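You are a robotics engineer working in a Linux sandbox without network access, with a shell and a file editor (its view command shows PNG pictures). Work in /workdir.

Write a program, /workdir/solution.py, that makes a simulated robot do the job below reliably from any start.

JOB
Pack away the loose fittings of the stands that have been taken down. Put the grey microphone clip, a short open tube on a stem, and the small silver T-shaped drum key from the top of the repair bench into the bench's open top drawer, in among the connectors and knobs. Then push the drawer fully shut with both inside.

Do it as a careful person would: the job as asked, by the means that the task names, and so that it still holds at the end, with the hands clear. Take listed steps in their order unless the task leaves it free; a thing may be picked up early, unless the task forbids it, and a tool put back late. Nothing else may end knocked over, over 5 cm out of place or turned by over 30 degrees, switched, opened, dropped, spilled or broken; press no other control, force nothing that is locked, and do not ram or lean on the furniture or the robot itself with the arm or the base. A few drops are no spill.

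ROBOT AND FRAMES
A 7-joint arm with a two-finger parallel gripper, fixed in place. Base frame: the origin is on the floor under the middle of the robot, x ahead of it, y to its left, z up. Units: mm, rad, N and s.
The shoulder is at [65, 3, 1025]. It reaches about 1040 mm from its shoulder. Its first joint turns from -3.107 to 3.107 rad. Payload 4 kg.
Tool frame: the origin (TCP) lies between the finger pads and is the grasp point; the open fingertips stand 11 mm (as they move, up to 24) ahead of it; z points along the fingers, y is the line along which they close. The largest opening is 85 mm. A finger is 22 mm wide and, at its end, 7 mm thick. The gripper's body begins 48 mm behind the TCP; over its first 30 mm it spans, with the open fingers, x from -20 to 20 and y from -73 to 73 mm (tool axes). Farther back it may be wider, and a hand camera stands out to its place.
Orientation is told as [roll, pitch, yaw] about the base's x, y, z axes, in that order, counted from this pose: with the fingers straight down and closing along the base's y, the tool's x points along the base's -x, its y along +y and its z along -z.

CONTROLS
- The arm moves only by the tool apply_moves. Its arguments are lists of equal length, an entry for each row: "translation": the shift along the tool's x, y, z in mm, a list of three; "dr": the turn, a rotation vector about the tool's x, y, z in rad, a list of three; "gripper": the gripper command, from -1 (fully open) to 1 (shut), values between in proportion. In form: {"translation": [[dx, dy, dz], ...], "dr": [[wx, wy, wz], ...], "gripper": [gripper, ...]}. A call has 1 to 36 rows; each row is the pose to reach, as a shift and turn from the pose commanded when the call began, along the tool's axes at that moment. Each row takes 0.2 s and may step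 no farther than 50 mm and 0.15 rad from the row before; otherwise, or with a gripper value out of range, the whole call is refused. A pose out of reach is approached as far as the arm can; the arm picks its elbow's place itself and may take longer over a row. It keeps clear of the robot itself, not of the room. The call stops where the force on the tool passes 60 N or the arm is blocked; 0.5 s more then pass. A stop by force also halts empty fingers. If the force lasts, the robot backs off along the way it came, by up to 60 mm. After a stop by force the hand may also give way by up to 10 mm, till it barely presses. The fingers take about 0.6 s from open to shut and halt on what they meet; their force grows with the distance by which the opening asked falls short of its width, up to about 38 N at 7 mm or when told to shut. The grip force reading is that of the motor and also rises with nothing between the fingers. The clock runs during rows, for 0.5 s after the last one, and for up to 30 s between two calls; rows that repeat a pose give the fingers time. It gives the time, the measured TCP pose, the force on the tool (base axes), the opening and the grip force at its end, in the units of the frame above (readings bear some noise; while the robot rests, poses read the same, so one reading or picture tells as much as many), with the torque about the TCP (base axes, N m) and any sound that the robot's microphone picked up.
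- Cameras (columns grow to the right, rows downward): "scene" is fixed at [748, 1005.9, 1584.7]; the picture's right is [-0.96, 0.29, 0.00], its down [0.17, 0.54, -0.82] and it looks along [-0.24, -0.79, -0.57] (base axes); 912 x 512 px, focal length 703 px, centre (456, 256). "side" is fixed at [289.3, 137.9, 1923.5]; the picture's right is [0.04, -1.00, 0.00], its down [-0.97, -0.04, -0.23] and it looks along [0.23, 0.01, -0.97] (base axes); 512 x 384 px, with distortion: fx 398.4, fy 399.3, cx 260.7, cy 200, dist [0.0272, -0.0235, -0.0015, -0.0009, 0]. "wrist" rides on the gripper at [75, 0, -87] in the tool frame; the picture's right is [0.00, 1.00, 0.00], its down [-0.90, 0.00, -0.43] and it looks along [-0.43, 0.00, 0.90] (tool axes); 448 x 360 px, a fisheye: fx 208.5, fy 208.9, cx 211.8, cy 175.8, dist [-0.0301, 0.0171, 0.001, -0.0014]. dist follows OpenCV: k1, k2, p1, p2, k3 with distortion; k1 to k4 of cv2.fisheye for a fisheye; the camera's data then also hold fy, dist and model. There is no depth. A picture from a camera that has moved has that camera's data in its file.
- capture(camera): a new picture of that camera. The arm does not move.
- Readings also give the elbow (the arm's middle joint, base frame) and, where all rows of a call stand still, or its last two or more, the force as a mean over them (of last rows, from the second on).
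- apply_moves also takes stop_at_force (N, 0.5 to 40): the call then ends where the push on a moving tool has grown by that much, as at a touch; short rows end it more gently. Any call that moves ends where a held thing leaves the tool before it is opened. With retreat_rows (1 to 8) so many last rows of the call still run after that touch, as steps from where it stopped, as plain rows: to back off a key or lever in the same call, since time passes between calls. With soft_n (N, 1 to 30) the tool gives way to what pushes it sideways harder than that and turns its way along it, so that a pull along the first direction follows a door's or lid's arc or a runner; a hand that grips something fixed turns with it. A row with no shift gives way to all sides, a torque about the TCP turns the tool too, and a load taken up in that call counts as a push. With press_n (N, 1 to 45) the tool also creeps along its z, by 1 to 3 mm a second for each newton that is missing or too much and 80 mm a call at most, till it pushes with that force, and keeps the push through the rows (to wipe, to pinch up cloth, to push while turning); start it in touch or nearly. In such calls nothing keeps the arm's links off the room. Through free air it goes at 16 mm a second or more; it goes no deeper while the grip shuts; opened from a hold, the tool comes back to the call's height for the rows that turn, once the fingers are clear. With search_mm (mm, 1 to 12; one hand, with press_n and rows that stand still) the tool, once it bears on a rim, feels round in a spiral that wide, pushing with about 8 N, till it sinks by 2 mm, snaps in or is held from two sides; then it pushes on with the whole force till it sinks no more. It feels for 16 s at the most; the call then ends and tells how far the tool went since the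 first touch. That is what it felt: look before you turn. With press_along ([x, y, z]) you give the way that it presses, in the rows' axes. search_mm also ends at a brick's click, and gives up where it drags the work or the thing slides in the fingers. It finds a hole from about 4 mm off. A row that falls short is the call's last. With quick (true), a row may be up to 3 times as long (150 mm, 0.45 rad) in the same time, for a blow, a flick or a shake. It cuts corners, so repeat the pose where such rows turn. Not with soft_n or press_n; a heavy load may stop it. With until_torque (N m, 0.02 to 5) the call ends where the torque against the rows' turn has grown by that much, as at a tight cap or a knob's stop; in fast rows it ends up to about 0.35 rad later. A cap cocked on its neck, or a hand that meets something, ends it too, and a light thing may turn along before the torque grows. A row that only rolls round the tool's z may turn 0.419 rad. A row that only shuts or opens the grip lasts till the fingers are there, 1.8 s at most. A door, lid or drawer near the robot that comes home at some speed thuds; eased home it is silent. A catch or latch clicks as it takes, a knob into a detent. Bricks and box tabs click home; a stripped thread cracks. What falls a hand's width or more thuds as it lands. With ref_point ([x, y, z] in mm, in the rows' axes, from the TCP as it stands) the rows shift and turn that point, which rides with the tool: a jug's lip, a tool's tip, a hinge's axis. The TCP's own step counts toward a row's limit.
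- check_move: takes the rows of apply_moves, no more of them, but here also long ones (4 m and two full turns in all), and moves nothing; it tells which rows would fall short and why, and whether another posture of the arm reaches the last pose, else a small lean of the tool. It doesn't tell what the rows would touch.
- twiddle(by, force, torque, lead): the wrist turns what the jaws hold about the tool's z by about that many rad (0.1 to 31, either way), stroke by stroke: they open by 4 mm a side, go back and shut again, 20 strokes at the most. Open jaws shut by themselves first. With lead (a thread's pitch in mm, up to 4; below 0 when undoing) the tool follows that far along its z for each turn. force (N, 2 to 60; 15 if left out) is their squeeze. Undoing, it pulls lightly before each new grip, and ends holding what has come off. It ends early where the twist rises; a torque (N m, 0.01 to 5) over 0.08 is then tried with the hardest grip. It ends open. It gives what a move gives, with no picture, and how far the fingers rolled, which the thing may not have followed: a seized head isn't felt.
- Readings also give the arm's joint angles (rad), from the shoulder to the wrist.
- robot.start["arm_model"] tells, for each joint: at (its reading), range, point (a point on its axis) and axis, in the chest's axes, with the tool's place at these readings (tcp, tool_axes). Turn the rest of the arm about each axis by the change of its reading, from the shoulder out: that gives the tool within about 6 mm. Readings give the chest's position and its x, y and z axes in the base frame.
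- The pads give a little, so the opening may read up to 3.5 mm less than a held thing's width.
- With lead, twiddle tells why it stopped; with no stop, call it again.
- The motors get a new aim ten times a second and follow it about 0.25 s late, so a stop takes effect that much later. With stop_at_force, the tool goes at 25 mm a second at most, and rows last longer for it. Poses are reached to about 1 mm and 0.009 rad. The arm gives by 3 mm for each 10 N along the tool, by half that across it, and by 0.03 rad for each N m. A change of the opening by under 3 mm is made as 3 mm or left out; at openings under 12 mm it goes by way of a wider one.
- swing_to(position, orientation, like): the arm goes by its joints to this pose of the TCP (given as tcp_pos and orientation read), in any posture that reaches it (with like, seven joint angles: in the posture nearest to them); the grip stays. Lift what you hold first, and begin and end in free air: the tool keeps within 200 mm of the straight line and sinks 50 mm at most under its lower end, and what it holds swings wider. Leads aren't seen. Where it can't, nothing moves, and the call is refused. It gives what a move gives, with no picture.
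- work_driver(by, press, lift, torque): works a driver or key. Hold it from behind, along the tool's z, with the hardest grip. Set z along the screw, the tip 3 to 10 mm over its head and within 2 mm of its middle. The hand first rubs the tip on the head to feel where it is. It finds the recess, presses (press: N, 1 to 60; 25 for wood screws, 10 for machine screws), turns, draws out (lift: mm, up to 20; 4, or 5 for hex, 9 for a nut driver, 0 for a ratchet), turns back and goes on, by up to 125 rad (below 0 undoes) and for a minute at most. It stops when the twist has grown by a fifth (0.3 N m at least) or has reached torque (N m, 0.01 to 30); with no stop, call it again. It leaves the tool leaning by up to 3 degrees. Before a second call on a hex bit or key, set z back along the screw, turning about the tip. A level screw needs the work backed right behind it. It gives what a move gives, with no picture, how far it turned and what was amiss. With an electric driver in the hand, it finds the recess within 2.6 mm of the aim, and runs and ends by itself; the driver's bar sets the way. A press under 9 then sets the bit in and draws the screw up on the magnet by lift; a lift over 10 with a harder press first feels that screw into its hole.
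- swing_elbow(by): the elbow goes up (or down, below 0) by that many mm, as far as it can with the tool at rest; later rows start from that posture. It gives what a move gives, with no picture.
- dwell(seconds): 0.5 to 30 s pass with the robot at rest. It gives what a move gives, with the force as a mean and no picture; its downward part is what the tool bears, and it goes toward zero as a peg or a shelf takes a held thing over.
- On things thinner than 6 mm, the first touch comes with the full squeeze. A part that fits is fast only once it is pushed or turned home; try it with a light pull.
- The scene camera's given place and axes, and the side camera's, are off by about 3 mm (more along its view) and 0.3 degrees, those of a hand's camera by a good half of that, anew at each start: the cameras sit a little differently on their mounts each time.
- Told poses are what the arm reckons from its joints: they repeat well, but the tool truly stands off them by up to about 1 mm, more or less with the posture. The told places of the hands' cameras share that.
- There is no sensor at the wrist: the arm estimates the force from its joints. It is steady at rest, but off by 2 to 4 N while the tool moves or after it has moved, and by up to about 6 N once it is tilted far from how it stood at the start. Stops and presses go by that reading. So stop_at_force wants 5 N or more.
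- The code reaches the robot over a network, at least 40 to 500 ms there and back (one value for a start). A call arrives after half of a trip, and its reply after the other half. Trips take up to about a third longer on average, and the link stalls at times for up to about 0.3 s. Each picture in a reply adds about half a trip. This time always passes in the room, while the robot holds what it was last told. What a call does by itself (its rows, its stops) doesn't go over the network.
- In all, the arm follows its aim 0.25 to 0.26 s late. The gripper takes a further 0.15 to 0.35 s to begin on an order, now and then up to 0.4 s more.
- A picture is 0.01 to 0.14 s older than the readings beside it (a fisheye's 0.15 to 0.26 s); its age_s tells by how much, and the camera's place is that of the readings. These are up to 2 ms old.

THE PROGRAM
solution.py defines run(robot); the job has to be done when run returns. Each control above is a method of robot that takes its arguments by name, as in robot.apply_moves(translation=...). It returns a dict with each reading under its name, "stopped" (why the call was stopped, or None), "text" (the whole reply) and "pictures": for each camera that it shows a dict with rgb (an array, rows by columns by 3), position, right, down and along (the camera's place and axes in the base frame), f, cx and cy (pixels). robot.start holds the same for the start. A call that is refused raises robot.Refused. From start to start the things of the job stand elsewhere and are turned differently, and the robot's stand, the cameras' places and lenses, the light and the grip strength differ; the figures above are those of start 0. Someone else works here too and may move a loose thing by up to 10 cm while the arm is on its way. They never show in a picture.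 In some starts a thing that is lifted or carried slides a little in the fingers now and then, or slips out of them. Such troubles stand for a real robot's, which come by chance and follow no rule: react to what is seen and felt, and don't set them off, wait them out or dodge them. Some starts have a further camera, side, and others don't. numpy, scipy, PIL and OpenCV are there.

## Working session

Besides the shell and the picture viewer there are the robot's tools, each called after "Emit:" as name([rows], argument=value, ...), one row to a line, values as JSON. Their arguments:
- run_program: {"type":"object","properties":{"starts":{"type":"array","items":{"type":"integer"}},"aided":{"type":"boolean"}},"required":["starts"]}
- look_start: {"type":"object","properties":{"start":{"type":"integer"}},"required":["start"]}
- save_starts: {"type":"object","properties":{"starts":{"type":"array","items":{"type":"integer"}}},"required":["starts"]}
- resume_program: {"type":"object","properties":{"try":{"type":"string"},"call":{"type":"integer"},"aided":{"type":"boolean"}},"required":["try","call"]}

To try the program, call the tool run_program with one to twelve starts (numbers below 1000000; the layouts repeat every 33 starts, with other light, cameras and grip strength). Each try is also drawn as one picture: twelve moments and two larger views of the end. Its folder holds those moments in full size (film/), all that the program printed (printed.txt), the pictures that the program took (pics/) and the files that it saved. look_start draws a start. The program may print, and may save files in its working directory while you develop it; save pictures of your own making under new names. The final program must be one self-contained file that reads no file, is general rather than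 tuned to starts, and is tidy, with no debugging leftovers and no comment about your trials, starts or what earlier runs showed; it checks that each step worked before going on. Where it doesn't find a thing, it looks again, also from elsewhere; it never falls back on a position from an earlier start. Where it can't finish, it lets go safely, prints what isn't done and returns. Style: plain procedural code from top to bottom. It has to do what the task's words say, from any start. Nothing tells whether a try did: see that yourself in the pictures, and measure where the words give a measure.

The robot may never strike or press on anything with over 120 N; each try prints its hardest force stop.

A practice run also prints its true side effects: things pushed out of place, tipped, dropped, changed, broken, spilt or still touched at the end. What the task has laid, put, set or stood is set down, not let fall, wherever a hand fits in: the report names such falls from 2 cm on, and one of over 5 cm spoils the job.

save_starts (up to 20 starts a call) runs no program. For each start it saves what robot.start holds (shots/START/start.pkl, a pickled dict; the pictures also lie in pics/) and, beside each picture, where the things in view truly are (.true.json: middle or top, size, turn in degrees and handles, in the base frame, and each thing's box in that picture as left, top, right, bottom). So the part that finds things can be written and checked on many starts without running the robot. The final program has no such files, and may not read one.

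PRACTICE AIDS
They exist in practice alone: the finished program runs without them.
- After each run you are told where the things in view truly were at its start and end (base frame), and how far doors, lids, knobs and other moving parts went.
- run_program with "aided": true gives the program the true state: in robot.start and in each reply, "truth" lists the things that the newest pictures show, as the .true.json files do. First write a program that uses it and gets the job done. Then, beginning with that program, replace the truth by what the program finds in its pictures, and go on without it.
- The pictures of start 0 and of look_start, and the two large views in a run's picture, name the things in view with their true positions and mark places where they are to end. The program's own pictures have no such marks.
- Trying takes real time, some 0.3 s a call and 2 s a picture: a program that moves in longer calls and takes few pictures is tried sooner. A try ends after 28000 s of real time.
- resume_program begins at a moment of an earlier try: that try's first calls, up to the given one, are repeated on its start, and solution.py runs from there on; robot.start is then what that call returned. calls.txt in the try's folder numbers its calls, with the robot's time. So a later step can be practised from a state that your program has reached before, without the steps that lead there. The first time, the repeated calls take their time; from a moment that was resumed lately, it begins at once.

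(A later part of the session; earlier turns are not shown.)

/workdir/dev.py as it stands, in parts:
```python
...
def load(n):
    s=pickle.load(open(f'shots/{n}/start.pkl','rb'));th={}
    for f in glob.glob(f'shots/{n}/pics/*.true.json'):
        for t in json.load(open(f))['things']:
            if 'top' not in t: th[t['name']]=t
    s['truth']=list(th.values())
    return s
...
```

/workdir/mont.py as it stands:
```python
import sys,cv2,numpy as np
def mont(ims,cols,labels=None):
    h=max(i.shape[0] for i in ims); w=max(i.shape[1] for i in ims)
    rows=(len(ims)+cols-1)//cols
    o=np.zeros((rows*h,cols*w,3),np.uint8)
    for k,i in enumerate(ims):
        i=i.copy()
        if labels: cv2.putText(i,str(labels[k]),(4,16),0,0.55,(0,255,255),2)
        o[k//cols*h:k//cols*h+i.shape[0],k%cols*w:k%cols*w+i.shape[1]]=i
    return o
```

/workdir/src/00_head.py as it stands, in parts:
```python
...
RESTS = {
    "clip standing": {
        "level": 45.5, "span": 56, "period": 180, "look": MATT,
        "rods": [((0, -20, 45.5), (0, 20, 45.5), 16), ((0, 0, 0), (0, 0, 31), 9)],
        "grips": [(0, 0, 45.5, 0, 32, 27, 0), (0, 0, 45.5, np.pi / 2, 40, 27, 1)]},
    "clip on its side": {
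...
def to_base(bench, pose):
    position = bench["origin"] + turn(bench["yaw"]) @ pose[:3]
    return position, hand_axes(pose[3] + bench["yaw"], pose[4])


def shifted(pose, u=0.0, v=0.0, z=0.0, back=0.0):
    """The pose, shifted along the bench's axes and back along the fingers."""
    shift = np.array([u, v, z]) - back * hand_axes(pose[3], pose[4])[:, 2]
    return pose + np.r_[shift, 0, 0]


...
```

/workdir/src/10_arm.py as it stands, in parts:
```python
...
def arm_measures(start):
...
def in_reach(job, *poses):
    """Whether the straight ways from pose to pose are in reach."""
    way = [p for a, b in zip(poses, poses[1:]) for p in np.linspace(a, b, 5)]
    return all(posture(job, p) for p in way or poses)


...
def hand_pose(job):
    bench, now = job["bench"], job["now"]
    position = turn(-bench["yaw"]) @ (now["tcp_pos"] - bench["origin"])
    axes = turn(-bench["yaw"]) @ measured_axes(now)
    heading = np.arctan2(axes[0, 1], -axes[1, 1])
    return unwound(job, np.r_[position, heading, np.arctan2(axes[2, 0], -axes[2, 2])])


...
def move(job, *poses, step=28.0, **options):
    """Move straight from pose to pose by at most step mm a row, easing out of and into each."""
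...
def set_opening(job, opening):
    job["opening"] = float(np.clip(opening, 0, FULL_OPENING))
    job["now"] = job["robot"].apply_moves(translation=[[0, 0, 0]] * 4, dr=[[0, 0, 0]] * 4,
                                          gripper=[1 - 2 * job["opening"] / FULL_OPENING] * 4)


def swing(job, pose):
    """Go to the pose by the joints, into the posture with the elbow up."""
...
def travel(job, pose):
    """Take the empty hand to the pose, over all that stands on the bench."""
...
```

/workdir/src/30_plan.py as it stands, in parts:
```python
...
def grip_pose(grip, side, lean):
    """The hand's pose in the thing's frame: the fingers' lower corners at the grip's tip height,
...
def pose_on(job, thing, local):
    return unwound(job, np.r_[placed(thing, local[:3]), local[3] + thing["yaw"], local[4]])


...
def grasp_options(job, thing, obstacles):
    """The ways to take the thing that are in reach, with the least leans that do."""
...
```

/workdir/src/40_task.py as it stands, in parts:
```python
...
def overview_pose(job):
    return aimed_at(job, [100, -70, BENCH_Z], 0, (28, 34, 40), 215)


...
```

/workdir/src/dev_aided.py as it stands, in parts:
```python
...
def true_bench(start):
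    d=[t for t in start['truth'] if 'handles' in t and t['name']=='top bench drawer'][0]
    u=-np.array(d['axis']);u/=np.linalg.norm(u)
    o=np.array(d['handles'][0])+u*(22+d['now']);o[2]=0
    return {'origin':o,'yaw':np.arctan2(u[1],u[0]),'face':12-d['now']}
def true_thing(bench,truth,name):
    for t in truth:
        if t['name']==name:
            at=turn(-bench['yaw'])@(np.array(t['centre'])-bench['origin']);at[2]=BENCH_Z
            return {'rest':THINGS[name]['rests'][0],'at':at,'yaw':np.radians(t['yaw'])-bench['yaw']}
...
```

```bash
cd /workdir && cat src/20_see.py src/22_things.py; cat dev.py; cat src/dev_wrap.py; cat t_plan.py
```

```text
# ---------------------------------------------------------------- pictures

def camera_axes(view):
    return np.array([view["right"], view["down"], view["along"]])


def project(view, points):
    """The pixels of points in the base frame; far outside for points that the lens doesn't see."""
    axes = np.float32(camera_axes(view))
    x, y, z = np.moveaxis((np.float32(points) - np.float32(view["position"])) @ axes.T, -1, 0)
    aside = np.hypot(x, y) + 1e-6
    angle, k = np.arctan2(aside, z), np.float32(view.get("dist", np.zeros(5)))
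    if view.get("model") == "fisheye":
        radius = angle * np.polyval(np.r_[k[::-1], np.float32(1)], angle ** 2)
    else:
        slope = np.tan(np.minimum(angle, 0.8))
        radius = slope * (1 + k[0] * slope ** 2 + k[1] * slope ** 4)
    scale = np.where(angle < 1.5, radius, 9) / aside
    return np.float32(np.stack([view["cx"] + view["f"] * x * scale,
                                view["cy"] + view.get("fy", view["f"]) * y * scale], -1))


def view_of(reading, camera):
    """A camera's data with layers: light, warmth and greenness as logarithms, and what is in sight."""
    view = dict(reading["pictures"][camera])
    red, green, blue = cv2.split(np.log(cv2.GaussianBlur(np.float32(view["rgb"]), (0, 0), 0.6) + 12))
    seen = np.ones(red.shape, np.float32)
    if camera == "wrist":
        rows, columns = np.indices(red.shape)
        seen[np.hypot(columns - view["cx"], rows - view["cy"]) > 1.09 * view["f"]] = 0
        hand, tip = hand_points(reading["width"]), tip_reach(reading["width"])
        hand = hand[(abs(hand[:, 0]) <= 20) & (hand[:, 2] >= -85)]
        pixels = np.rint(project(view, hand @ measured_axes(reading).T + reading["tcp_pos"])).astype(np.int32)
        parts = [hand[:, 2] < tip - 61]
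        for side in (hand[:, 1] >= 0, hand[:, 1] <= 0):
            parts += [side & (hand[:, 2] > tip - 39) & (abs(hand[:, 0]) < 12), side & (hand[:, 2] < tip - 37)]
        for part in parts:
            cv2.fillConvexPoly(seen, cv2.convexHull(pixels[part]), 0)
    seen = cv2.erode(seen, np.ones((5, 5)), borderValue=0)
    view["layers"] = cv2.merge([(red + green + blue) / 3, red - blue, 2 * green - red - blue, seen])
    return view


def remounted(view, mount):
    """The view with its camera turned and shifted by the mount's error, given in the camera's axes."""
    axes = camera_axes(view)
    right, down, along = Rotation.from_rotvec(mount[:3]).as_matrix() @ axes
    return dict(view, right=right, down=down, along=along, position=view["position"] + mount[3:] @ axes)


def look(job):
    """A picture from the wrist, taken once the arm has come to rest."""
    job["now"] = job["robot"].dwell(seconds=0.5)
    reading = dict(job["now"], pictures=job["robot"].capture(camera="wrist")["pictures"])
    return remounted(view_of(reading, "wrist"), job["mount"])


def sample(view, bench, points):
    """The view's layers at a table of points in the bench's frame."""
    pixels = project(view, np.float32(points) @ np.float32(turn(bench["yaw"]).T) + np.float32(bench["origin"]))
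    return cv2.remap(view["layers"], pixels, None, cv2.INTER_LINEAR)


def level_grid(us, vs, z):
    return np.stack(np.broadcast_arrays(np.float32(us)[:, None], np.float32(vs), np.float32(z)), -1)


# ---------------------------------------------------------------- finding the bench and its drawer

def mark_map(plan, kind, step):
    """How clearly a plan view shows an edge across u or v, a green or bright bar, or coloured specks."""
    if kind == "v":
        return mark_map(cv2.transpose(plan), "u", step).T
    length, gap = int(70 / step) | 1, max(round(7 / step), 1)
    seen = cv2.erode(np.float32(plan[..., 3] > 0.99), np.ones((3, length)))
    if kind == "specks":
        tint = (plan - cv2.blur(plan, (length, length))) ** 2 @ np.float32([0, 1, 1, 0])
        share = cv2.blur(np.float32(tint > 0.25) * seen, (length, length))
        return np.minimum(share / 0.06, 1)
    plan = cv2.blur(plan, (length, 1))
    if kind == "green":
        green, inward = cv2.blur(plan[..., 2] - plan[..., 1], (1, gap | 1)), -round(20 / step)
        return np.tanh((green - np.roll(green, inward, 0)) / 0.25) * seen * np.roll(seen, inward, 0)
    if kind == "bar":
        light = plan[..., 0]
        ridge = light - np.max([np.roll(light, shift * gap, 0) for shift in (-2, -1, 1, 2)], axis=0)
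        return 3 * np.tanh(np.maximum(ridge, 0) / 0.25) * seen
    change = cv2.Sobel(plan, cv2.CV_32F, 0, 1, ksize=1)
    strength = np.tanh(np.sqrt((change * change) @ np.float32([1, 1, 1, 0])) / (0.12 + 0.04 * step)) * seen
    return (strength - cv2.blur(strength, (1, int(120 / step) | 1))) * seen


def marks_seen(maps, marks, step, corner, size):
    """How clearly the marks show, for each place of their origin in a window of the maps."""
    return sum(maps[kind, z][corner[0] + round(u / step):, corner[1] + round(v / step):][:size[0], :size[1]]
               for kind, u, v, z in marks)


def fit_bench(views, guess, span, step, turns, faces):
    """The frame near the guess, and the drawer's place in it, at which most of their edges show."""
    margin, count = int(480 / step), 2 * int(span / step) + 1
    size = count + 2 * margin
    half = int(size / 2 * (1 + np.sin(min(max(np.abs(turns)), 0.45))))
    line = np.arange(-half, half + 1) * step
    kinds = {(kind, z) for kind, _, _, z in BENCH_MARKS + DRAWER_MARKS}
    plans = {z: [sample(view, guess, level_grid(line, line, z)) for view in views] for z in {z for _, z in kinds}}
    faces = np.arange(round(faces[0] / step), round(faces[1] / step) + 1)
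    best = {"score": -np.inf}
    for angle in turns:
        spin = turn(-angle)[:2, :2]
        warp = np.c_[spin, half - spin @ [size // 2, size // 2]]
        turned = {z: [cv2.warpAffine(plan, warp, (size, size), flags=cv2.WARP_INVERSE_MAP | cv2.INTER_LINEAR)
                      for plan in plans[z]] for z in plans}
        maps = {(kind, z): sum(mark_map(plan, kind, step) for plan in turned[z]) for kind, z in kinds}
        fixed = marks_seen(maps, BENCH_MARKS, step, (margin, margin), (count, count))
        sliding = marks_seen(maps, DRAWER_MARKS, step, (margin + faces[0], margin), (count + len(faces), count))
        slid = np.stack([sliding[i:i + count] for i in range(len(faces))])
        scores = fixed + slid.max(0)
        row, column = np.unravel_index(scores.argmax(), scores.shape)
        if scores[row, column] > best["score"]:
            shift = turn(guess["yaw"] + angle) @ [(row - count // 2) * step, (column - count // 2) * step, 0]
            best = {"origin": guess["origin"] + shift, "yaw": guess["yaw"] + angle,
                    "face": faces[slid[:, row, column].argmax()] * step, "score": scores[row, column]}
    return best


def coloured_spots(view, bench):
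    """The middles of the coloured spots in the drawer, as points of the base frame at their usual height."""
    corner = np.array([bench["face"] + INNER_U, -INNER_V, FLOOR_Z + 13])
    plan = sample(view, bench, level_grid(np.arange(corner[0], 0), np.arange(-INNER_V, INNER_V), corner[2]))
    tint = np.linalg.norm(plan[..., 1:3] - np.median(plan[..., 1:3], (0, 1)), axis=2)
    hidden = cv2.dilate(np.uint8(plan[..., 3] < 0.99), np.ones((7, 7)), borderValue=1)
    count, labels, stats, middles = cv2.connectedComponentsWithStats(np.uint8(tint > 0.45))
    whole = [i for i in range(1, count) if 60 < stats[i, cv2.CC_STAT_AREA] < 700 and not hidden[labels == i].any()]
    return (np.c_[middles[whole, ::-1], np.zeros(len(whole))] + corner) @ turn(bench["yaw"]).T + bench["origin"]


def mount_error(views, bench):
    """The wrist camera's turn and shift that make its rays to the same spots meet."""
    spots = [coloured_spots(view, bench) for view in views]
    anchors = max(spots, key=len)
    rays, paired = np.zeros((len(anchors), len(views), 3)), np.zeros((len(anchors), len(views)))
    for i, (view, own) in enumerate(zip(views, spots)):
        if len(own):
            apart = np.linalg.norm(anchors[:, None] - own, axis=2)
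            ray = (own[apart.argmin(1)] - view["position"]) @ camera_axes(view).T
            rays[:, i], paired[:, i] = ray / np.linalg.norm(ray, axis=1)[:, None], apart.min(1) < 14
    rays, paired = rays[paired.sum(1) > 1], paired[paired.sum(1) > 1]
    if len(rays) < 5:
        return np.zeros(6)
    spread = np.array([0.005, 0.005, 0.005, 2, 2, 2.5])

    def misses(scaled):
        moved = [remounted(view, scaled * spread) for view in views]
        eyes = np.array([view["position"] for view in moved])
        ways = np.einsum("svi,vij->svj", rays, [camera_axes(view) for view in moved])
        across = (np.eye(3) - ways[..., None] * ways[..., None, :]) * paired[..., None, None]
        points = np.linalg.solve(across.sum(1), np.einsum("svij,vj->si", across, eyes)[..., None])[..., 0]
        return np.r_[np.einsum("svij,svj->svi", across, points[:, None] - eyes).ravel(), scaled]

    return least_squares(misses, np.zeros(6), loss="soft_l1", f_scale=0.7).x * spread


def handle_place(view, bench):
    """Where along u the drawer's handle shows, or None."""
    us = np.arange(-430.0, 10)
    clearness = mark_map(sample(view, bench, level_grid(us, np.arange(-40, 41), HANDLE_Z)), "bar", 1)[:, 40]
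    return us[clearness > clearness.max() - 0.2].mean() if clearness.max() > 2 else None


def contents_map(views, bench):
    """Where the drawer's floor isn't bare in any of the views."""
    us, vs = np.arange(round(bench["face"]), 40), np.arange(-INNER_V, INNER_V, dtype=int)
    taken = np.zeros((len(us), len(vs)), np.uint8)
    for height in (3, 10):
        bare = np.zeros_like(taken)
        for view in views:
            plan = sample(view, bench, level_grid(us, vs, FLOOR_Z + height))
            floor = (cv2.medianBlur(np.uint8(np.clip(plan[..., :3] * 35 + 50, 0, 255)), 61) - 49.5) / 35
            odd = np.linalg.norm((plan[..., :3] - floor) * [1, 1.5, 1], axis=2) > 0.2
            odd |= edge_field(plan[..., :3])[..., 2] > 0.05 ** 2
            odd = ndimage.binary_fill_holes(cv2.morphologyEx(np.uint8(odd), cv2.MORPH_CLOSE, disc(3)))
            bare |= ~odd & (plan[..., 3] > 0.99)
        taken |= cv2.morphologyEx(1 - bare, cv2.MORPH_OPEN, disc(2))
    mask = blank_map() + 1
    mask[np.ix_(us + MAP_HALF, vs + MAP_HALF)] = taken
    return mask


# ---------------------------------------------------------------- finding the things

def eye_of(view, bench):
    return turn(-bench["yaw"]) @ (view["position"] - bench["origin"])


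def rods_as_seen(thing, eye, level):
    """Where on a level plane the eye sees the points of each of the thing's two rods."""
    points = placed(thing, surface_points(thing["rest"]))
    return np.split(eye[:2] + (points[:, :2] - eye[:2]) * (eye[2] - level) / (eye[2] - points[:, 2:]), 2)


def silhouette(thing, eye, level):
    return np.max([map_hull(flat) for flat in rods_as_seen(thing, eye, level)], axis=0)


def edge_field(image):
    """The cosine and sine of twice the direction in which the image changes, times the change squared."""
    du, dv = (cv2.Sobel(image, cv2.CV_32F, *order, scale=1 / 8).reshape(*image.shape[:2], -1)
              for order in ((0, 1), (1, 0)))
    return np.dstack([(du * du - dv * dv).sum(2), 2 * (du * dv).sum(2), (du * du + dv * dv).sum(2)])


def clues(plan, wood, step):
    """Of a plan view: the edges' directions and strength, how far from grey it is, and what is in sight."""
    seen = cv2.erode(np.float32(plan[..., 3] > 0.99), np.ones((3, 3)))
    field = edge_field(plan[..., :3] * np.float32([1, 2, 1]))
    field /= field[..., 2:] + (0.02 * step) ** 2
    tint = np.minimum(np.linalg.norm(plan[..., 1:3] - wood - GREY, axis=2) / np.linalg.norm(GREY), 1.5)
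    return np.array([*cv2.split(field), tint, seen]) * seen


def pattern(thing, eye, level, step):
    """The weights that the clues get around the thing, as the eye sees it on a level plane."""
    half = int(RESTS[thing["rest"]]["span"] / step)
    shape = np.zeros((2 * half + 1, 2 * half + 1), np.uint8)
    for flat in rods_as_seen(thing, eye, level):
        corners = np.rint(16 * ((flat - thing["at"][:2]) / step + half))[:, ::-1].astype(np.int32)
        cv2.fillConvexPoly(shape, cv2.convexHull(corners), 255, cv2.LINE_8, 4)
    field = edge_field(cv2.GaussianBlur(shape / np.float32(255), (0, 0), 0.9))
    field /= field[..., 2].sum()
    inner = np.float32(cv2.distanceTransform(shape, cv2.DIST_L2, 3) * step > 3)
    ring = np.float32(abs(cv2.distanceTransform(255 - shape, cv2.DIST_L2, 3) * step - 7) < 3)
    inner, ring = inner / inner.sum(), ring / ring.sum()
    bare, smooth, grey = RESTS[thing["rest"]]["look"]
    return np.array([field[..., 0], field[..., 1], -bare * ring - smooth * inner, -grey * inner, field[..., 2]])


def match(job, view, rest, middle, reach, yaws, step):
    """The best fit of a resting thing within reach of the middle, with its score.
    Where the view comes with a former one from the same place, only what is new counts."""
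    level = middle[2] + RESTS[rest]["level"]
    count, eye = int(reach / step), eye_of(view, job["bench"])
    half = count + int(RESTS[rest]["span"] / step)
    line = np.arange(-half, half + 1) * step
    grid = level_grid(middle[0] + line, middle[1] + line, level)
    found = clues(sample(view, job["bench"], grid), job["wood"], step)
    if "former" in view:
        found[:4] -= clues(sample(view["former"], job["bench"], grid), job["wood"], step)[:4] * found[4]
    size = [fft.next_fast_len(len(line), real=True)] * 2
    spectrum = fft.rfft2(found, size)
    best = {"rest": rest, "at": middle, "yaw": 0.0, "score": -1.0}
    for yaw in yaws if found[4].any() else []:
        weights = pattern({"rest": rest, "at": middle, "yaw": yaw}, eye, level, step)
        product = spectrum * fft.rfft2(weights, size).conj()
        total, in_sight = fft.irfft2([product[:4].sum(0), product[4]], size)[:, :2 * count + 1, :2 * count + 1]
        scores = total / np.maximum(in_sight, 0.8)
        row, column = np.unravel_index(scores.argmax(), scores.shape)
        if scores[row, column] > best["score"]:
            best = {"rest": rest, "at": middle + np.array([row - count, column - count, 0]) * step, "yaw": yaw,
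                    "score": scores[row, column]}
    return best


def refine(job, view, thing):
    for reach, spread, step in ((6, 15, 1.0), (2, 3, 0.5)):
        yaws = thing["yaw"] + np.radians(np.linspace(-spread, spread, 7))
        thing = match(job, view, thing["rest"], thing["at"], reach, yaws, step)
    return thing


def best_of(fits):
    return max(filter(None, fits), key=itemgetter("score"), default=None)


def search(job, view, name, area, z):
    """The best fit of the named thing, resting at the height z in the area (u0, u1, v0, v1), or None."""
    tiles = [np.array([u, v, z]) for u in np.arange(area[0], area[1], 70) + 35
             for v in np.arange(area[2], area[3], 70) + 35]
    fits = []
    for rest in THINGS[name]["rests"]:
        yaws = np.radians(np.arange(0, RESTS[rest]["period"], 15))
        rough = sorted((match(job, view, rest, tile, 36, yaws, 1.5) for tile in tiles), key=itemgetter("score"))
        fits += [refine(job, view, fit) for fit in rough[-4:] if fit["score"] > THINGS[name]["enough"] / 2]
    return best_of(fit for fit in fits if fit["score"] > THINGS[name]["enough"])


def around(thing, reach):
    u, v, _ = thing["at"]
    return u - reach, u + reach, v - reach, v + reach


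def bench_colour(view, bench):
    plan = sample(view, bench, level_grid(np.arange(10, 300, 4), np.arange(-250, 200, 4), BENCH_Z))
    return np.median(plan[plan[..., 3] > 0.99][:, 1:3], axis=0)


def clutter(job, view, thing):
    """What else stands on the bench, as obstacles: all that isn't wood, and higher where it is broad."""
    line = np.arange(-MAP_HALF, MAP_HALF)
    plan = sample(view, job["bench"], level_grid(line, line, BENCH_Z + 3))
    mask = np.uint8(np.linalg.norm(plan[..., 1:3] - job["wood"], axis=2) > 0.15) & (plan[..., 3] > 0.99)
    own = silhouette(thing, eye_of(view, job["bench"]), BENCH_Z + 3)
    mask &= map_box(5, MAP_HALF, BENCH_END_V + 5, MAP_HALF) & ~cv2.dilate(own, disc(5))
    return ([obstacle(cv2.morphologyEx(mask, cv2.MORPH_OPEN, disc(1)), BENCH_Z + 8, 2),
             obstacle(cv2.morphologyEx(mask, cv2.MORPH_OPEN, disc(14)), BENCH_Z + 30, 2)]
            + [obstacle(map_box(*box), top, 5) for *box, top in APPLIANCES])


def slide(bench, thing, gripped, lifted):
    """How far the thing has sunk in the fingers between two views; infinite if it isn't recognised."""
    level = thing["at"][2] + RESTS[thing["rest"]]["level"]
    us, vs = (round(middle) + np.arange(-55, 55) for middle in thing["at"][:2])
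    own = cv2.dilate(silhouette(thing, eye_of(gripped, bench), level), disc(2))
    own = own[np.ix_(us + MAP_HALF, vs + MAP_HALF)]
    edges = []
    for view, sunk in [(gripped, 0)] + [(lifted, sunk) for sunk in range(13)]:
        plan = sample(dict(gripped, layers=view["layers"]), bench, level_grid(us, vs, level - sunk))
        change = np.dstack(np.gradient(plan[..., 0]) + np.gradient(plan[..., 1]))
        change /= np.linalg.norm(change, axis=2, keepdims=True) + 0.05
        change *= own[..., None] * (cv2.erode(plan[..., 3], np.ones((3, 3))) > 0.99)[..., None]
        edges.append(change.ravel() / (np.linalg.norm(change) + 1e-6))
    likeness = np.array(edges[1:]) @ edges[0]
    return likeness.argmax() if likeness.max() > 0.3 else np.inf
import pickle,glob,json,time,sys
from mont import mont
for f in sorted(glob.glob('src/[0-9]*.py')): exec(compile(open(f).read(),f,'exec'))
exec(open('src/dev_aided.py').read())
DBG=[]
np.set_printoptions(precision=1,suppress=True,linewidth=200)
def load(n):
    s=pickle.load(open(f'shots/{n}/start.pkl','rb'));th={}
    for f in glob.glob(f'shots/{n}/pics/*.true.json'):
        for t in json.load(open(f))['things']:
            if 'top' not in t: th[t['name']]=t
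    s['truth']=list(th.values())
    return s
SHOTS=sorted(int(d.split('/')[1]) for d in glob.glob('shots/*'))
def vw(e): return view_of(dict(e['now'],pictures={e['cam']:e['pic']}),e['cam'])
def berr(b,t): return np.r_[(turn(-t['yaw'])@(b['origin']-t['origin']))[:2],np.degrees(wrap(b['yaw']-t['yaw'])),b['face']-t['face']]
def rgbplan(view,b,us,vs,z,gain=1.0):
    px=project(view,level_grid(us,vs,z)@turn(b['yaw']).T+b['origin'])
    return np.ascontiguousarray((np.clip(cv2.remap(view['rgb'],px,None,cv2.INTER_CUBIC)[...,::-1]/255.*gain,0,1)**0.7*255).astype(np.uint8))
def terr(f,t,per): 
    d=np.degrees(f['yaw']-t['yaw']);return np.r_[(f['at']-t['at'])[:2],(d+per/2)%per-per/2]


# ---- development wrapper: logs everything, uses the truth only to report errors
import pickle, time
_LOG=[];_OUT=open('out.txt','w');_S={'truth':{}, 'depth':0}
def _pr(*a): print(*a,file=_OUT,flush=True)
def _fmt(x):
    if isinstance(x,dict):
        if 'layers' in x: return 'view'
        return '{'+', '.join('%s %s'%(k,_fmt(v)) for k,v in x.items() if k not in('local',))+'}'
    if isinstance(x,(tuple,list)): return '['+', '.join(_fmt(v) for v in x)+']'
    if isinstance(x,np.ndarray): return np.array2string(x,precision=3 if x.shape==(6,) else 1,suppress_small=True).replace('  ',' ') if x.size<9 else 'arr'
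    if isinstance(x,(float,np.floating)): return '%.2f'%x
    return str(x)
_SKIP=('t','tcp_pos','orientation','contact_force','mean force','wrist_torque','width','grasp_force','joint angles','elbow','chest position','chest axes','joints allow')
class _Robot:
    def __init__(s,r): s.r=r;s.start=r.start;s.Refused=r.Refused;s.n=0
    def __getattr__(s,k):
        def f(**kw):
            r=getattr(s.r,k)(**kw);s.n+=1;job=_S['job']
            if k=='capture':
                for t in r.get('truth') or []: _S['truth'][t['name']]=t
                _LOG.append({'tag':'/'.join(_S['stack']),'cam':kw['camera'],'pic':r['pictures'][kw['camera']],'truth':r.get('truth'),'now':{a:b for a,b in job['now'].items() if a not in('pictures','truth','arm_model')},'bench':dict(job['bench']),'mount':job['mount'],'wood':job.get('wood'),'call':s.n})
                _pr('    pic',len(_LOG)-1,[(t['name'][-4:],_fmt(turn(-job['bench']['yaw'])@(np.array(t['centre'])-job['bench']['origin'])),round(t['yaw']-np.degrees(job['bench']['yaw'])),t.get('tilt')) for t in r.get('truth') or [] if t['name'] in THINGS])
            elif k!='dwell' and 'tcp_pos' in r:
                p=hand_pose(dict(job,now=r));ex=[l for l in r['text'].split('\n') if not l.startswith(_SKIP[1:]) and not l.startswith('t:')]
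                _pr('    #%d t%.0f'%(s.n,r['t']),_fmt(p[:3]),np.round(np.degrees(p[3:])).astype(int),'F',r['contact_force'],'w',r['width'],r['stopped'] or '',*ex)
            return r
        return f
_S['stack']=[]
def _trace(name):
    f=globals()[name]
    def g(*a,**k):
        if a and isinstance(a[0],dict) and 'robot' in a[0]: _S['job']=a[0]
        _S['stack'].append(name);t0=time.process_time()
        r=f(*a,**k)
        _S['stack'].pop();_pr(' '*len(_S['stack'])+name,*[x for x in a if isinstance(x,str)],'->',_fmt(r)[:330],'(%.1fs)'%(time.process_time()-t0))
        return r
    globals()[name]=g
for _n in _TRACED: _trace(_n)
_run=run
def run(robot):
    pickle.dump(dict(robot.start),open('start.pkl','wb'))
    try: _run(_Robot(robot))
    finally:
        pickle.dump(_LOG,open('log.pkl','wb'))
        d=[t for t in robot.start.get('truth') or [] if 'handles' in t and t['name']=='top bench drawer']
        if d:
            u=-np.array(d[0]['axis']);u/=np.linalg.norm(u);o=(np.array(d[0]['handles'][0])+u*(22+d[0]['now']))*[1,1,0];b=_S['job']['bench']
            _pr('bench error',_fmt(turn(-b['yaw'])@(b['origin']-o)),'%.1f'%np.degrees(b['yaw']-np.arctan2(u[1],u[0])),b['face'])
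exec(''.join(open('src/'+f).read() for f in('00_head.py','10_arm.py','30_plan.py','dev_aided.py')))
from lib import load
np.set_printoptions(precision=1,suppress=True,linewidth=200)
import sys
for n in eval(sys.argv[1]):
    s,th=load(n);s['truth']=list(th.values());b=true_bench(s)
    job={'bench':b,'arm':arm_measures(s),'now':s}
    t0=time.time()
    obs=furniture(b)+[obstacle(true_contents(),FLOOR_Z+20,1)]
    for name in THINGS:
        t=true_thing(b,s['truth'],name)
        o=grasp_options(job,t,[])
        p=choose_place(job,t,o,obs)
        if p is None: print(n,name,'NONE',len(o));continue
        a=pose_on(job,t,p['local']);z=pose_on(job,p['goal'],p['local'])
        print(n,name[:4],t['at'][:2],len(o),'w',p['width'],'lean',round(np.degrees(a[4])),'h',round(np.degrees(a[3])),'->',round(np.degrees(z[3])),z[:2],'room %.1f'%p['room'],'%.1fs'%(time.time()-t0),end=' | ')
    print()
```

```bash
cd /workdir && cat src/dev_grip.py; cat build.sh; cat src/dev_aided.py; ls runs | head -100; ls runs/016_start3320; cat runs/016_start3320/printed.txt
```

```text
def run(robot):
    out=open('out.txt','w')
    def pr(*a): print(*a,file=out,flush=True)
    job={"robot":robot,"now":robot.start,"arm":arm_measures(robot.start),"opening":85.0,"mount":np.zeros(6),"packed":{}}
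    job['bench']=b=true_bench(robot.start)
    known={}
    def truth():
        r=robot.capture(camera='wrist')
        for t in r['truth']: known[t['name']]=t
        return true_thing(b,list(known.values()),'drum key')
    def state():
        truth();t=known['drum key'];return 'dz%.0f/t%d'%(t['centre'][2]-job['now']['tcp_pos'][2],t['tilt'])
    swing(job,overview_pose(job));truth()
    clip=true_thing(b,list(known.values()),'microphone clip')
    v=-190 if np.linalg.norm(clip['at'][:2]-[35,-170])>110 else -60
    for k,w in enumerate([None]+[42,46,42,10]*6):
        key=truth()
        for _ in range(2):
            opts=[o for o in grasp_options(job,key,[]) if o['width']==w] or grasp_options(job,key,[])
            o=min(opts,key=lambda o:o['local'][4]+0.01*abs(pose_on(job,key,o['local'])[3]))
            job['opening']=70
            travel(job,shifted(pose_on(job,key,o['local']),back=50)) if k==0 or abs(pose_on(job,key,o['local'])[3]-hand_pose(job)[3])>3 else move(job,shifted(pose_on(job,key,o['local']),back=50))
            k2=truth()
            if np.linalg.norm(k2['at']-key['at'])<3: break
            key=k2
        g=pose_on(job,key,o['local']);job['opening']=o['width']+20
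        move(job,shifted(g,back=4),step=12);move(job,g,step=2,stop_at_force=9);set_opening(job,0)
        line=['w%d lean%d'%(o['width'],np.degrees(g[4])),'%.1f'%job['now']['width']]
        goal=dict(key,at=np.array([35.,v+(k%2)*40,900]),yaw=key['yaw'])
        g2=pose_on(job,goal,o['local'])
        if not in_reach(job,g2): g2=g
        for p,st in ((shifted(g,z=30),15),(shifted(g2,z=30),4 if k else 28),(shifted(g2,z=20),1)):
            if job['now']['width']<5: line.append('LOST');break
            t0=job['now']['t'];move(job,p,step=st);line.append(state()+(' [%.1fs]'%(job['now']['t']-t0) if job['now']['stopped'] else ''))
        else:
            if job['now']['width']<5: line.append('LOST')
            elif move(job,shifted(g2,z=12),step=5,stop_at_force=7): move(job,shifted(g2,z=-2),step=2,stop_at_force=6)
        set_opening(job,o['width']+15);move(job,shifted(hand_pose(job),z=45))
        pr('t%.0f'%job['now']['t'],*line)
#!/bin/bash
cd /workdir
cat src/00_head.py src/10_arm.py src/20_see.py src/22_things.py src/30_plan.py src/40_task.py > solution.py
python3 lint.py
if [ "$1" = dev ]; then
  python3 - >> solution.py <<'P'
import re
names=re.findall(r'^def (\w+)\(',open('src/40_task.py').read(),re.M)
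print('\n_TRACED =',[n for n in names if n not in('run','aimed_at','overview_pose','holding','pushing_pose','drawer_obstacles','gripping','plan_for')]+['search','fit_bench','mount_error','handle_place','slide'])
P
  cat src/dev_wrap.py >> solution.py
fi

import pickle, time
LOG=[]
def true_bench(start):
    d=[t for t in start['truth'] if 'handles' in t and t['name']=='top bench drawer'][0]
    u=-np.array(d['axis']);u/=np.linalg.norm(u)
    o=np.array(d['handles'][0])+u*(22+d['now']);o[2]=0
    return {'origin':o,'yaw':np.arctan2(u[1],u[0]),'face':12-d['now']}
def true_thing(bench,truth,name):
    for t in truth:
        if t['name']==name:
            at=turn(-bench['yaw'])@(np.array(t['centre'])-bench['origin']);at[2]=BENCH_Z
            return {'rest':THINGS[name]['rests'][0],'at':at,'yaw':np.radians(t['yaw'])-bench['yaw']}
def true_contents():
    m=blank_map()
    for u in(-170,-125,-80,-35):
        for v in(-165,-130,-95,-60): cv2.circle(m,(v+500,u+500),11,1,-1)
    for u in(-154,-74,6):
        for v in(-1,39,78,118,160):
            m|=map_box(u-30,u+8,v-10,v+10)|map_hull(np.array([[u+8,v-9],[u+8,v+9],[u+31,v-4],[u+31,v+4]]))
    return m
003_start0
004_start0
006_start0
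006_start1
008_start1335
008_start2669
008_start3303
008_start5284
008_start6606
008_start9910
009_start3315
009_start4307
009_start7271
010_start7271
011_start3302
011_start3305
011_start3307
011_start3308
011_start3309
011_start3312
011_start3313
011_start3314
011_start3316
011_start3317
011_start3318
011_start3319
012_start3305
012_start3313
012_start3317
012_start3318
012_start3319
013_start3305
013_start3317
013_start3318
013_start3319
014_start3305
014_start3313
014_start3317
014_start3318
015_start3305
015_start3313
015_start3317
015_start3318
016_start3305
016_start3313
016_start3314
016_start3319
016_start3320
016_start3321
016_start3322
016_start3323
016_start3324
016_start3325
calls.txt
film
film.png
log.pkl
out.txt
pics
printed.txt
solution.py
start.pkl
The microphone clip isn't in the fingers; looking for it again.
Done: the clip and the key are in the drawer, and it is shut.
```

```bash
cd /workdir && cat > t_reach.py <<'EOF'
exec(open('dev.py').read())
for n in range(33):
    s=load(n);b=true_bench(s)
    job={'bench':b,'arm':arm_measures(s),'now':s}
    t=true_thing(b,s['truth'],'microphone clip')
    o=grasp_options(job,t,[])
    p=to_base(b,np.r_[t['at'],0,0])[0]-job['arm']['shoulder']
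    az=np.degrees(np.arctan2(p[1],p[0])-b['yaw'])
    print(n,t['rest'],t['at'][:2],'yaw %.0f'%np.degrees(t['yaw']),'dist %.0f az %.0f dz %.0f'%(np.hypot(*p[:2]),az,p[2]),[(x['width'],round(np.degrees(x['local'][4]))) for x in o])
print(job['arm'])
EOF
timeout 500 python3 -u t_reach.py
```

```text
0 clip standing [  73. -173.] yaw -47 dist 691 az 9 dz -125 [(32, 10), (32, 18), (40, 18), (40, 25)]
1 clip standing [  35. -159.] yaw 158 dist 571 az 17 dz -125 [(32, 0), (32, 0), (32, 10), (32, 10), (40, 0), (40, 0), (40, 10), (40, 10)]
2 clip standing [  31. -243.] yaw 78 dist 542 az 4 dz -125 [(32, 0), (32, 10), (40, 0), (40, 0), (40, 10), (40, 10)]
3 clip standing [ 114. -142.] yaw -152 dist 621 az 23 dz -125 [(32, 0), (32, 0), (32, 10), (32, 10), (40, 0), (40, 10)]
4 clip standing [  26. -181.] yaw -57 dist 594 az 10 dz -125 [(32, 0), (32, 0), (32, 10), (40, 0), (40, 0), (40, 10), (40, 10)]
5 clip standing [  88. -121.] yaw 45 dist 667 az 14 dz -125 [(32, 10), (32, 18), (40, 10), (40, 18)]
6 clip standing [ 132. -239.] yaw 93 dist 529 az 33 dz -125 [(32, 0), (32, 0), (32, 10), (32, 10), (40, 0), (40, 0), (40, 10), (40, 10)]
7 clip standing [189. -53.] yaw 93 dist 752 az 22 dz -125 [(32, 18), (32, 25)]
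8 clip standing [232. -63.] yaw -113 dist 773 az 16 dz -125 [(32, 25), (32, 31), (40, 31), (40, 37)]
9 clip standing [  39. -240.] yaw 54 dist 600 az 4 dz -125 [(32, 0), (32, 0), (32, 10), (32, 10), (40, 0), (40, 0), (40, 10), (40, 10)]
10 clip standing [ 61.8 -42.4] yaw 68 dist 653 az 25 dz -125 [(32, 10), (32, 18), (40, 10), (40, 18)]
11 clip standing [  32. -120.] yaw 18 dist 602 az 11 dz -125 [(32, 0), (32, 0), (32, 10), (32, 10), (40, 0), (40, 10)]
12 clip standing [47. 55.] yaw -74 dist 693 az 29 dz -125 [(32, 10), (32, 18), (40, 37), (40, 43)]
13 clip standing [ 122. -188.] yaw -24 dist 648 az 13 dz -125 [(32, 0), (32, 0), (32, 10), (40, 0), (40, 0), (40, 10)]
14 clip standing [  62. -235.] yaw -112 dist 622 az -0 dz -125 [(32, 0), (32, 0), (32, 10), (40, 0), (40, 0), (40, 10), (40, 10)]
15 clip standing [246. -26.] yaw 85 dist 750 az 48 dz -125 [(32, 25), (32, 31), (40, 25), (40, 31)]
16 clip standing [  49. -214.] yaw 16 dist 613 az 6 dz -125 [(32, 0), (32, 0), (32, 10), (32, 10), (40, 0), (40, 10)]
17 clip standing [ 112. -199.] yaw -106 dist 685 az 11 dz -125 [(32, 10), (32, 18), (40, 18), (40, 25)]
18 clip standing [18. 93.] yaw 161 dist 619 az 31 dz -125 [(32, 0), (32, 0), (32, 10), (40, 0), (40, 0), (40, 10)]
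19 clip standing [ 41. -32.] yaw 122 dist 650 az 22 dz -125 [(32, 0), (32, 10), (40, 0), (40, 0), (40, 10)]
20 clip standing [178. -37.] yaw -176 dist 730 az 19 dz -125 [(40, 18), (40, 25)]
21 clip standing [  80. -171.] yaw -121 dist 611 az 15 dz -125 [(32, 0), (32, 0), (32, 10), (40, 0), (40, 0), (40, 10)]
22 clip standing [178. -29.] yaw -177 dist 797 az 22 dz -125 [(40, 25), (40, 31)]
23 clip standing [  19. -155.] yaw -44 dist 584 az 7 dz -125 [(32, 0), (32, 0), (32, 10), (32, 10), (40, 0), (40, 0), (40, 10), (40, 10)]
24 clip standing [  32. -111.] yaw -86 dist 555 az 12 dz -125 [(32, 0), (32, 10), (40, 0), (40, 0), (40, 10), (40, 10)]
25 clip standing [  41. -199.] yaw -158 dist 606 az 8 dz -125 [(32, 0), (32, 0), (32, 10), (32, 10), (40, 0), (40, 10)]
26 clip standing [ 105. -237.] yaw 88 dist 665 az -1 dz -125 [(32, 10), (32, 18)]
27 clip standing [  36. -243.] yaw -4 dist 597 az 4 dz -125 [(32, 0), (32, 0), (32, 10), (32, 10), (40, 0), (40, 10)]
28 clip standing [ 105. -129.] yaw -26 dist 731 az 12 dz -125 [(32, 25), (32, 31), (40, 18), (40, 25)]
29 clip standing [  35.6 -133.6] yaw -88 dist 443 az 35 dz -125 [(32, 0), (32, 0), (32, 10), (32, 10), (40, 0), (40, 0), (40, 10), (40, 10)]
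30 clip standing [ 110. -190.] yaw -80 dist 676 az 8 dz -125 [(32, 10), (32, 18)]
31 clip standing [  92. -122.] yaw -62 dist 671 az 14 dz -125 [(32, 10), (32, 18), (40, 18), (40, 25)]
32 clip standing [201. -30.] yaw -78 dist 787 az 15 dz -125 [(32, 25), (32, 31)]
{'shoulder': array([  60. ,    0. , 1024.8]), 'upper': np.float64(420.76467294676723), 'lower': np.float64(314.4596317494504), 'hand': np.float64(309.50016155084637)}
```

```bash
cd /workdir && cat showlog.py; python3 - <<'EOF'
import pickle,cv2,numpy as np
ims=[]
for r,ii in (('3320',[6,7,10,11]),('3322',[5,6,9,10])):
    L=pickle.load(open(f'runs/016_start{r}/log.pkl','rb'))
    ims.append(np.hstack([cv2.resize(L[i]['pic']['rgb'][110:310,112:312,::-1],None,fx=2,fy=2,interpolation=cv2.INTER_CUBIC) for i in ii]))
cv2.imwrite('v/a.png',np.vstack(ims))
EOF
```

```text
from lib import *
import sys
L=pickle.load(open(sys.argv[1]+'/log.pkl','rb'))
sel=eval(sys.argv[2]) if len(sys.argv)>2 else range(len(L))
ims=[cv2.resize(np.clip(L[i]['pic']['rgb'][...,::-1]*1.25,0,255).astype(np.uint8),(448,360)) for i in sel]
cv2.imwrite('v/a.png',mont(ims,4,['%d %s'%(i,L[i]['tag']) for i in sel]))
```

View /workdir/v/a.png

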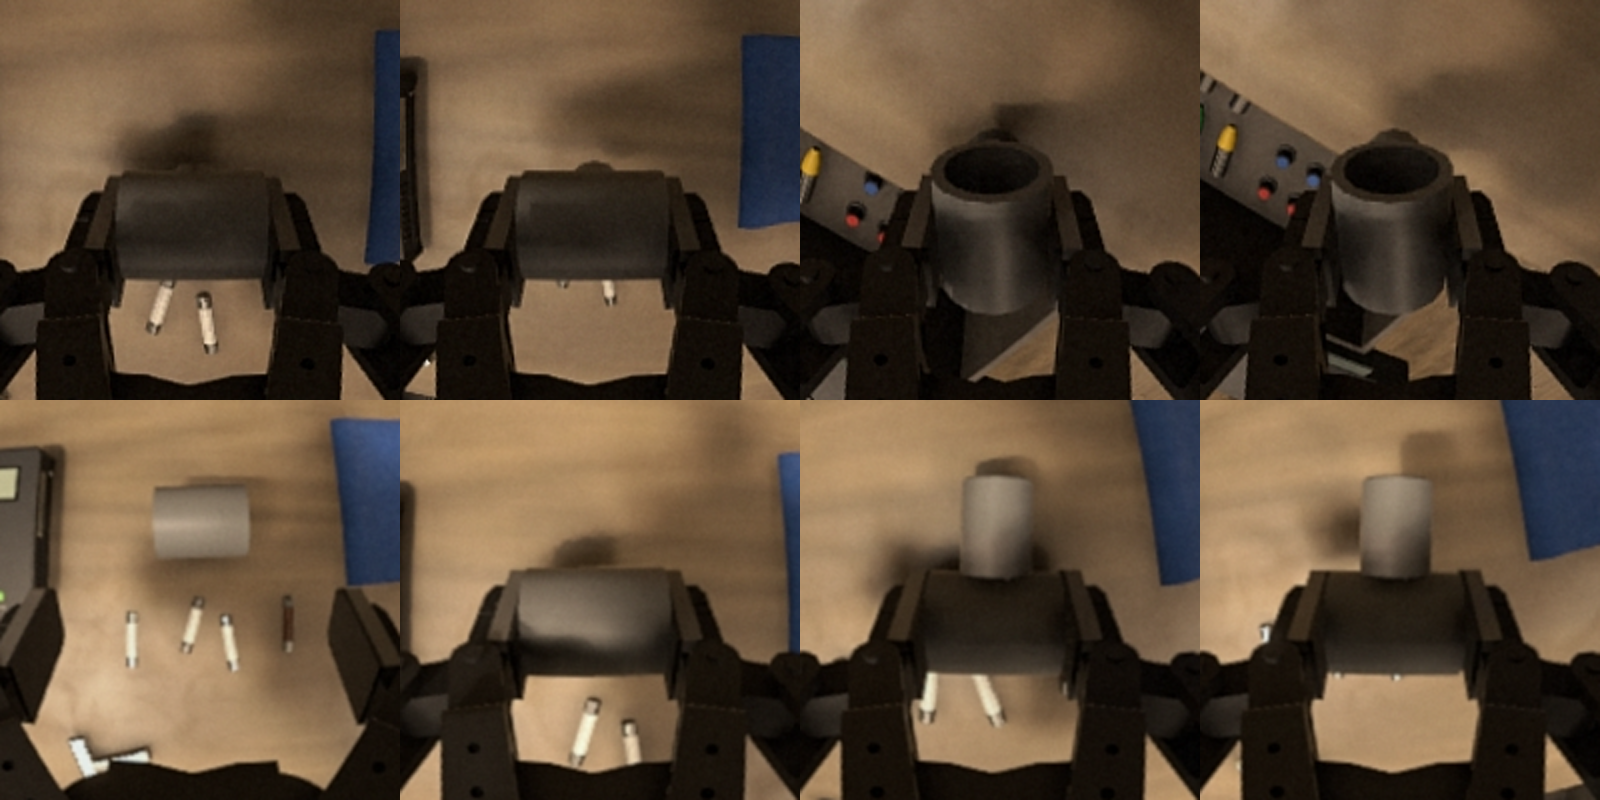

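```bash
cd /workdir && cat > src/dev_end.py <<'EOF'

def run(robot):
    out=open('out.txt','w')
    def pr(*a): print(*a,file=out,flush=True)
    job={"robot":robot,"now":robot.start,"arm":arm_measures(robot.start),"opening":85.0,"mount":np.zeros(6),"packed":{}}
    job['bench']=b=true_bench(robot.start)
    known={};N='microphone clip'
    def truth():
        r=robot.capture(camera='wrist')
        for t in r['truth']: known[t['name']]=t
        return true_thing(b,list(known.values()),N)
    def state():
        truth();t=known[N];return 'dz%.0f/t%d'%(t['centre'][2]-job['now']['tcp_pos'][2],t['tilt'])
    swing(job,overview_pose(job));truth()
    key=true_thing(b,list(known.values()),'drum key')
    v=-190 if np.linalg.norm(key['at'][:2]-[45,-170])>100 else -70
    for k,(w,lean) in enumerate([(40,18)]+[(40,0),(40,18),(40,31)]*4):
        clip=truth()
        if known[N]['tilt']>20: pr('fell over');return
        grip=RESTS['clip standing']['grips'][w==40]
        for _ in range(2):
            ls=[grip_pose(grip,s,np.radians(l)) for l in (lean,18,25,31,10,0) for s in (1,-1)]
            ls=[l for l in ls if in_reach(job,shifted(pose_on(job,clip,l),back=50),pose_on(job,clip,l),shifted(pose_on(job,clip,l),z=30))]
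            if not ls:
                grip=RESTS['clip standing']['grips'][0];w=32
                ls=[grip_pose(grip,s,np.radians(l)) for l in (0,10,18,25,31) for s in (1,-1)]
                ls=[l for l in ls if in_reach(job,shifted(pose_on(job,clip,l),back=50),pose_on(job,clip,l),shifted(pose_on(job,clip,l),z=30))]
            local=min([l for l in ls if l[4]==ls[0][4]],key=lambda l:abs(pose_on(job,clip,l)[3]))
            job['opening']=70
            travel(job,shifted(pose_on(job,clip,local),back=55)) if k==0 or abs(pose_on(job,clip,local)[3]-hand_pose(job)[3])>1 else move(job,shifted(pose_on(job,clip,local),back=55))
            c2=truth()
            if np.linalg.norm(c2['at']-clip['at'])<3: break
            clip=c2
        g=pose_on(job,clip,local);job['opening']=w+24
        move(job,shifted(g,back=4),step=12);move(job,g,step=2,stop_at_force=9);set_opening(job,0)
        line=['w%d lean%d'%(w,round(np.degrees(g[4]))),'%.1f'%job['now']['width'],state()]
        goal=dict(clip,at=np.array([45.,v+(k%2)*40,900]),yaw=clip['yaw']-g[3] if w==40 else clip['yaw']-g[3]+np.sign(g[3])*np.pi/2)
        g2=pose_on(job,goal,local)
        if not in_reach(job,g2): g2=g
        for p,st in ((shifted(g,z=30),15),(shifted(g2,z=30),4 if k else 28),(shifted(g2,z=20),1)):
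            if job['now']['width']<25: line.append('LOST');break
            t0=job['now']['t'];move(job,p,step=st);line.append(state()+(' [%.1fs]'%(job['now']['t']-t0) if job['now']['stopped'] else ''))
        else:
            if job['now']['width']<25: line.append('LOST')
            elif move(job,shifted(g2,z=12),step=5,stop_at_force=7): move(job,shifted(g2,z=-2),step=2,stop_at_force=6)
        set_opening(job,w+15);move(job,shifted(hand_pose(job),z=45))
        pr('t%.0f'%job['now']['t'],*line)
EOF
cat src/00_head.py src/10_arm.py src/20_see.py src/22_things.py src/30_plan.py src/40_task.py src/dev_aided.py src/dev_end.py > solution.py
```

```text
(no output)
```

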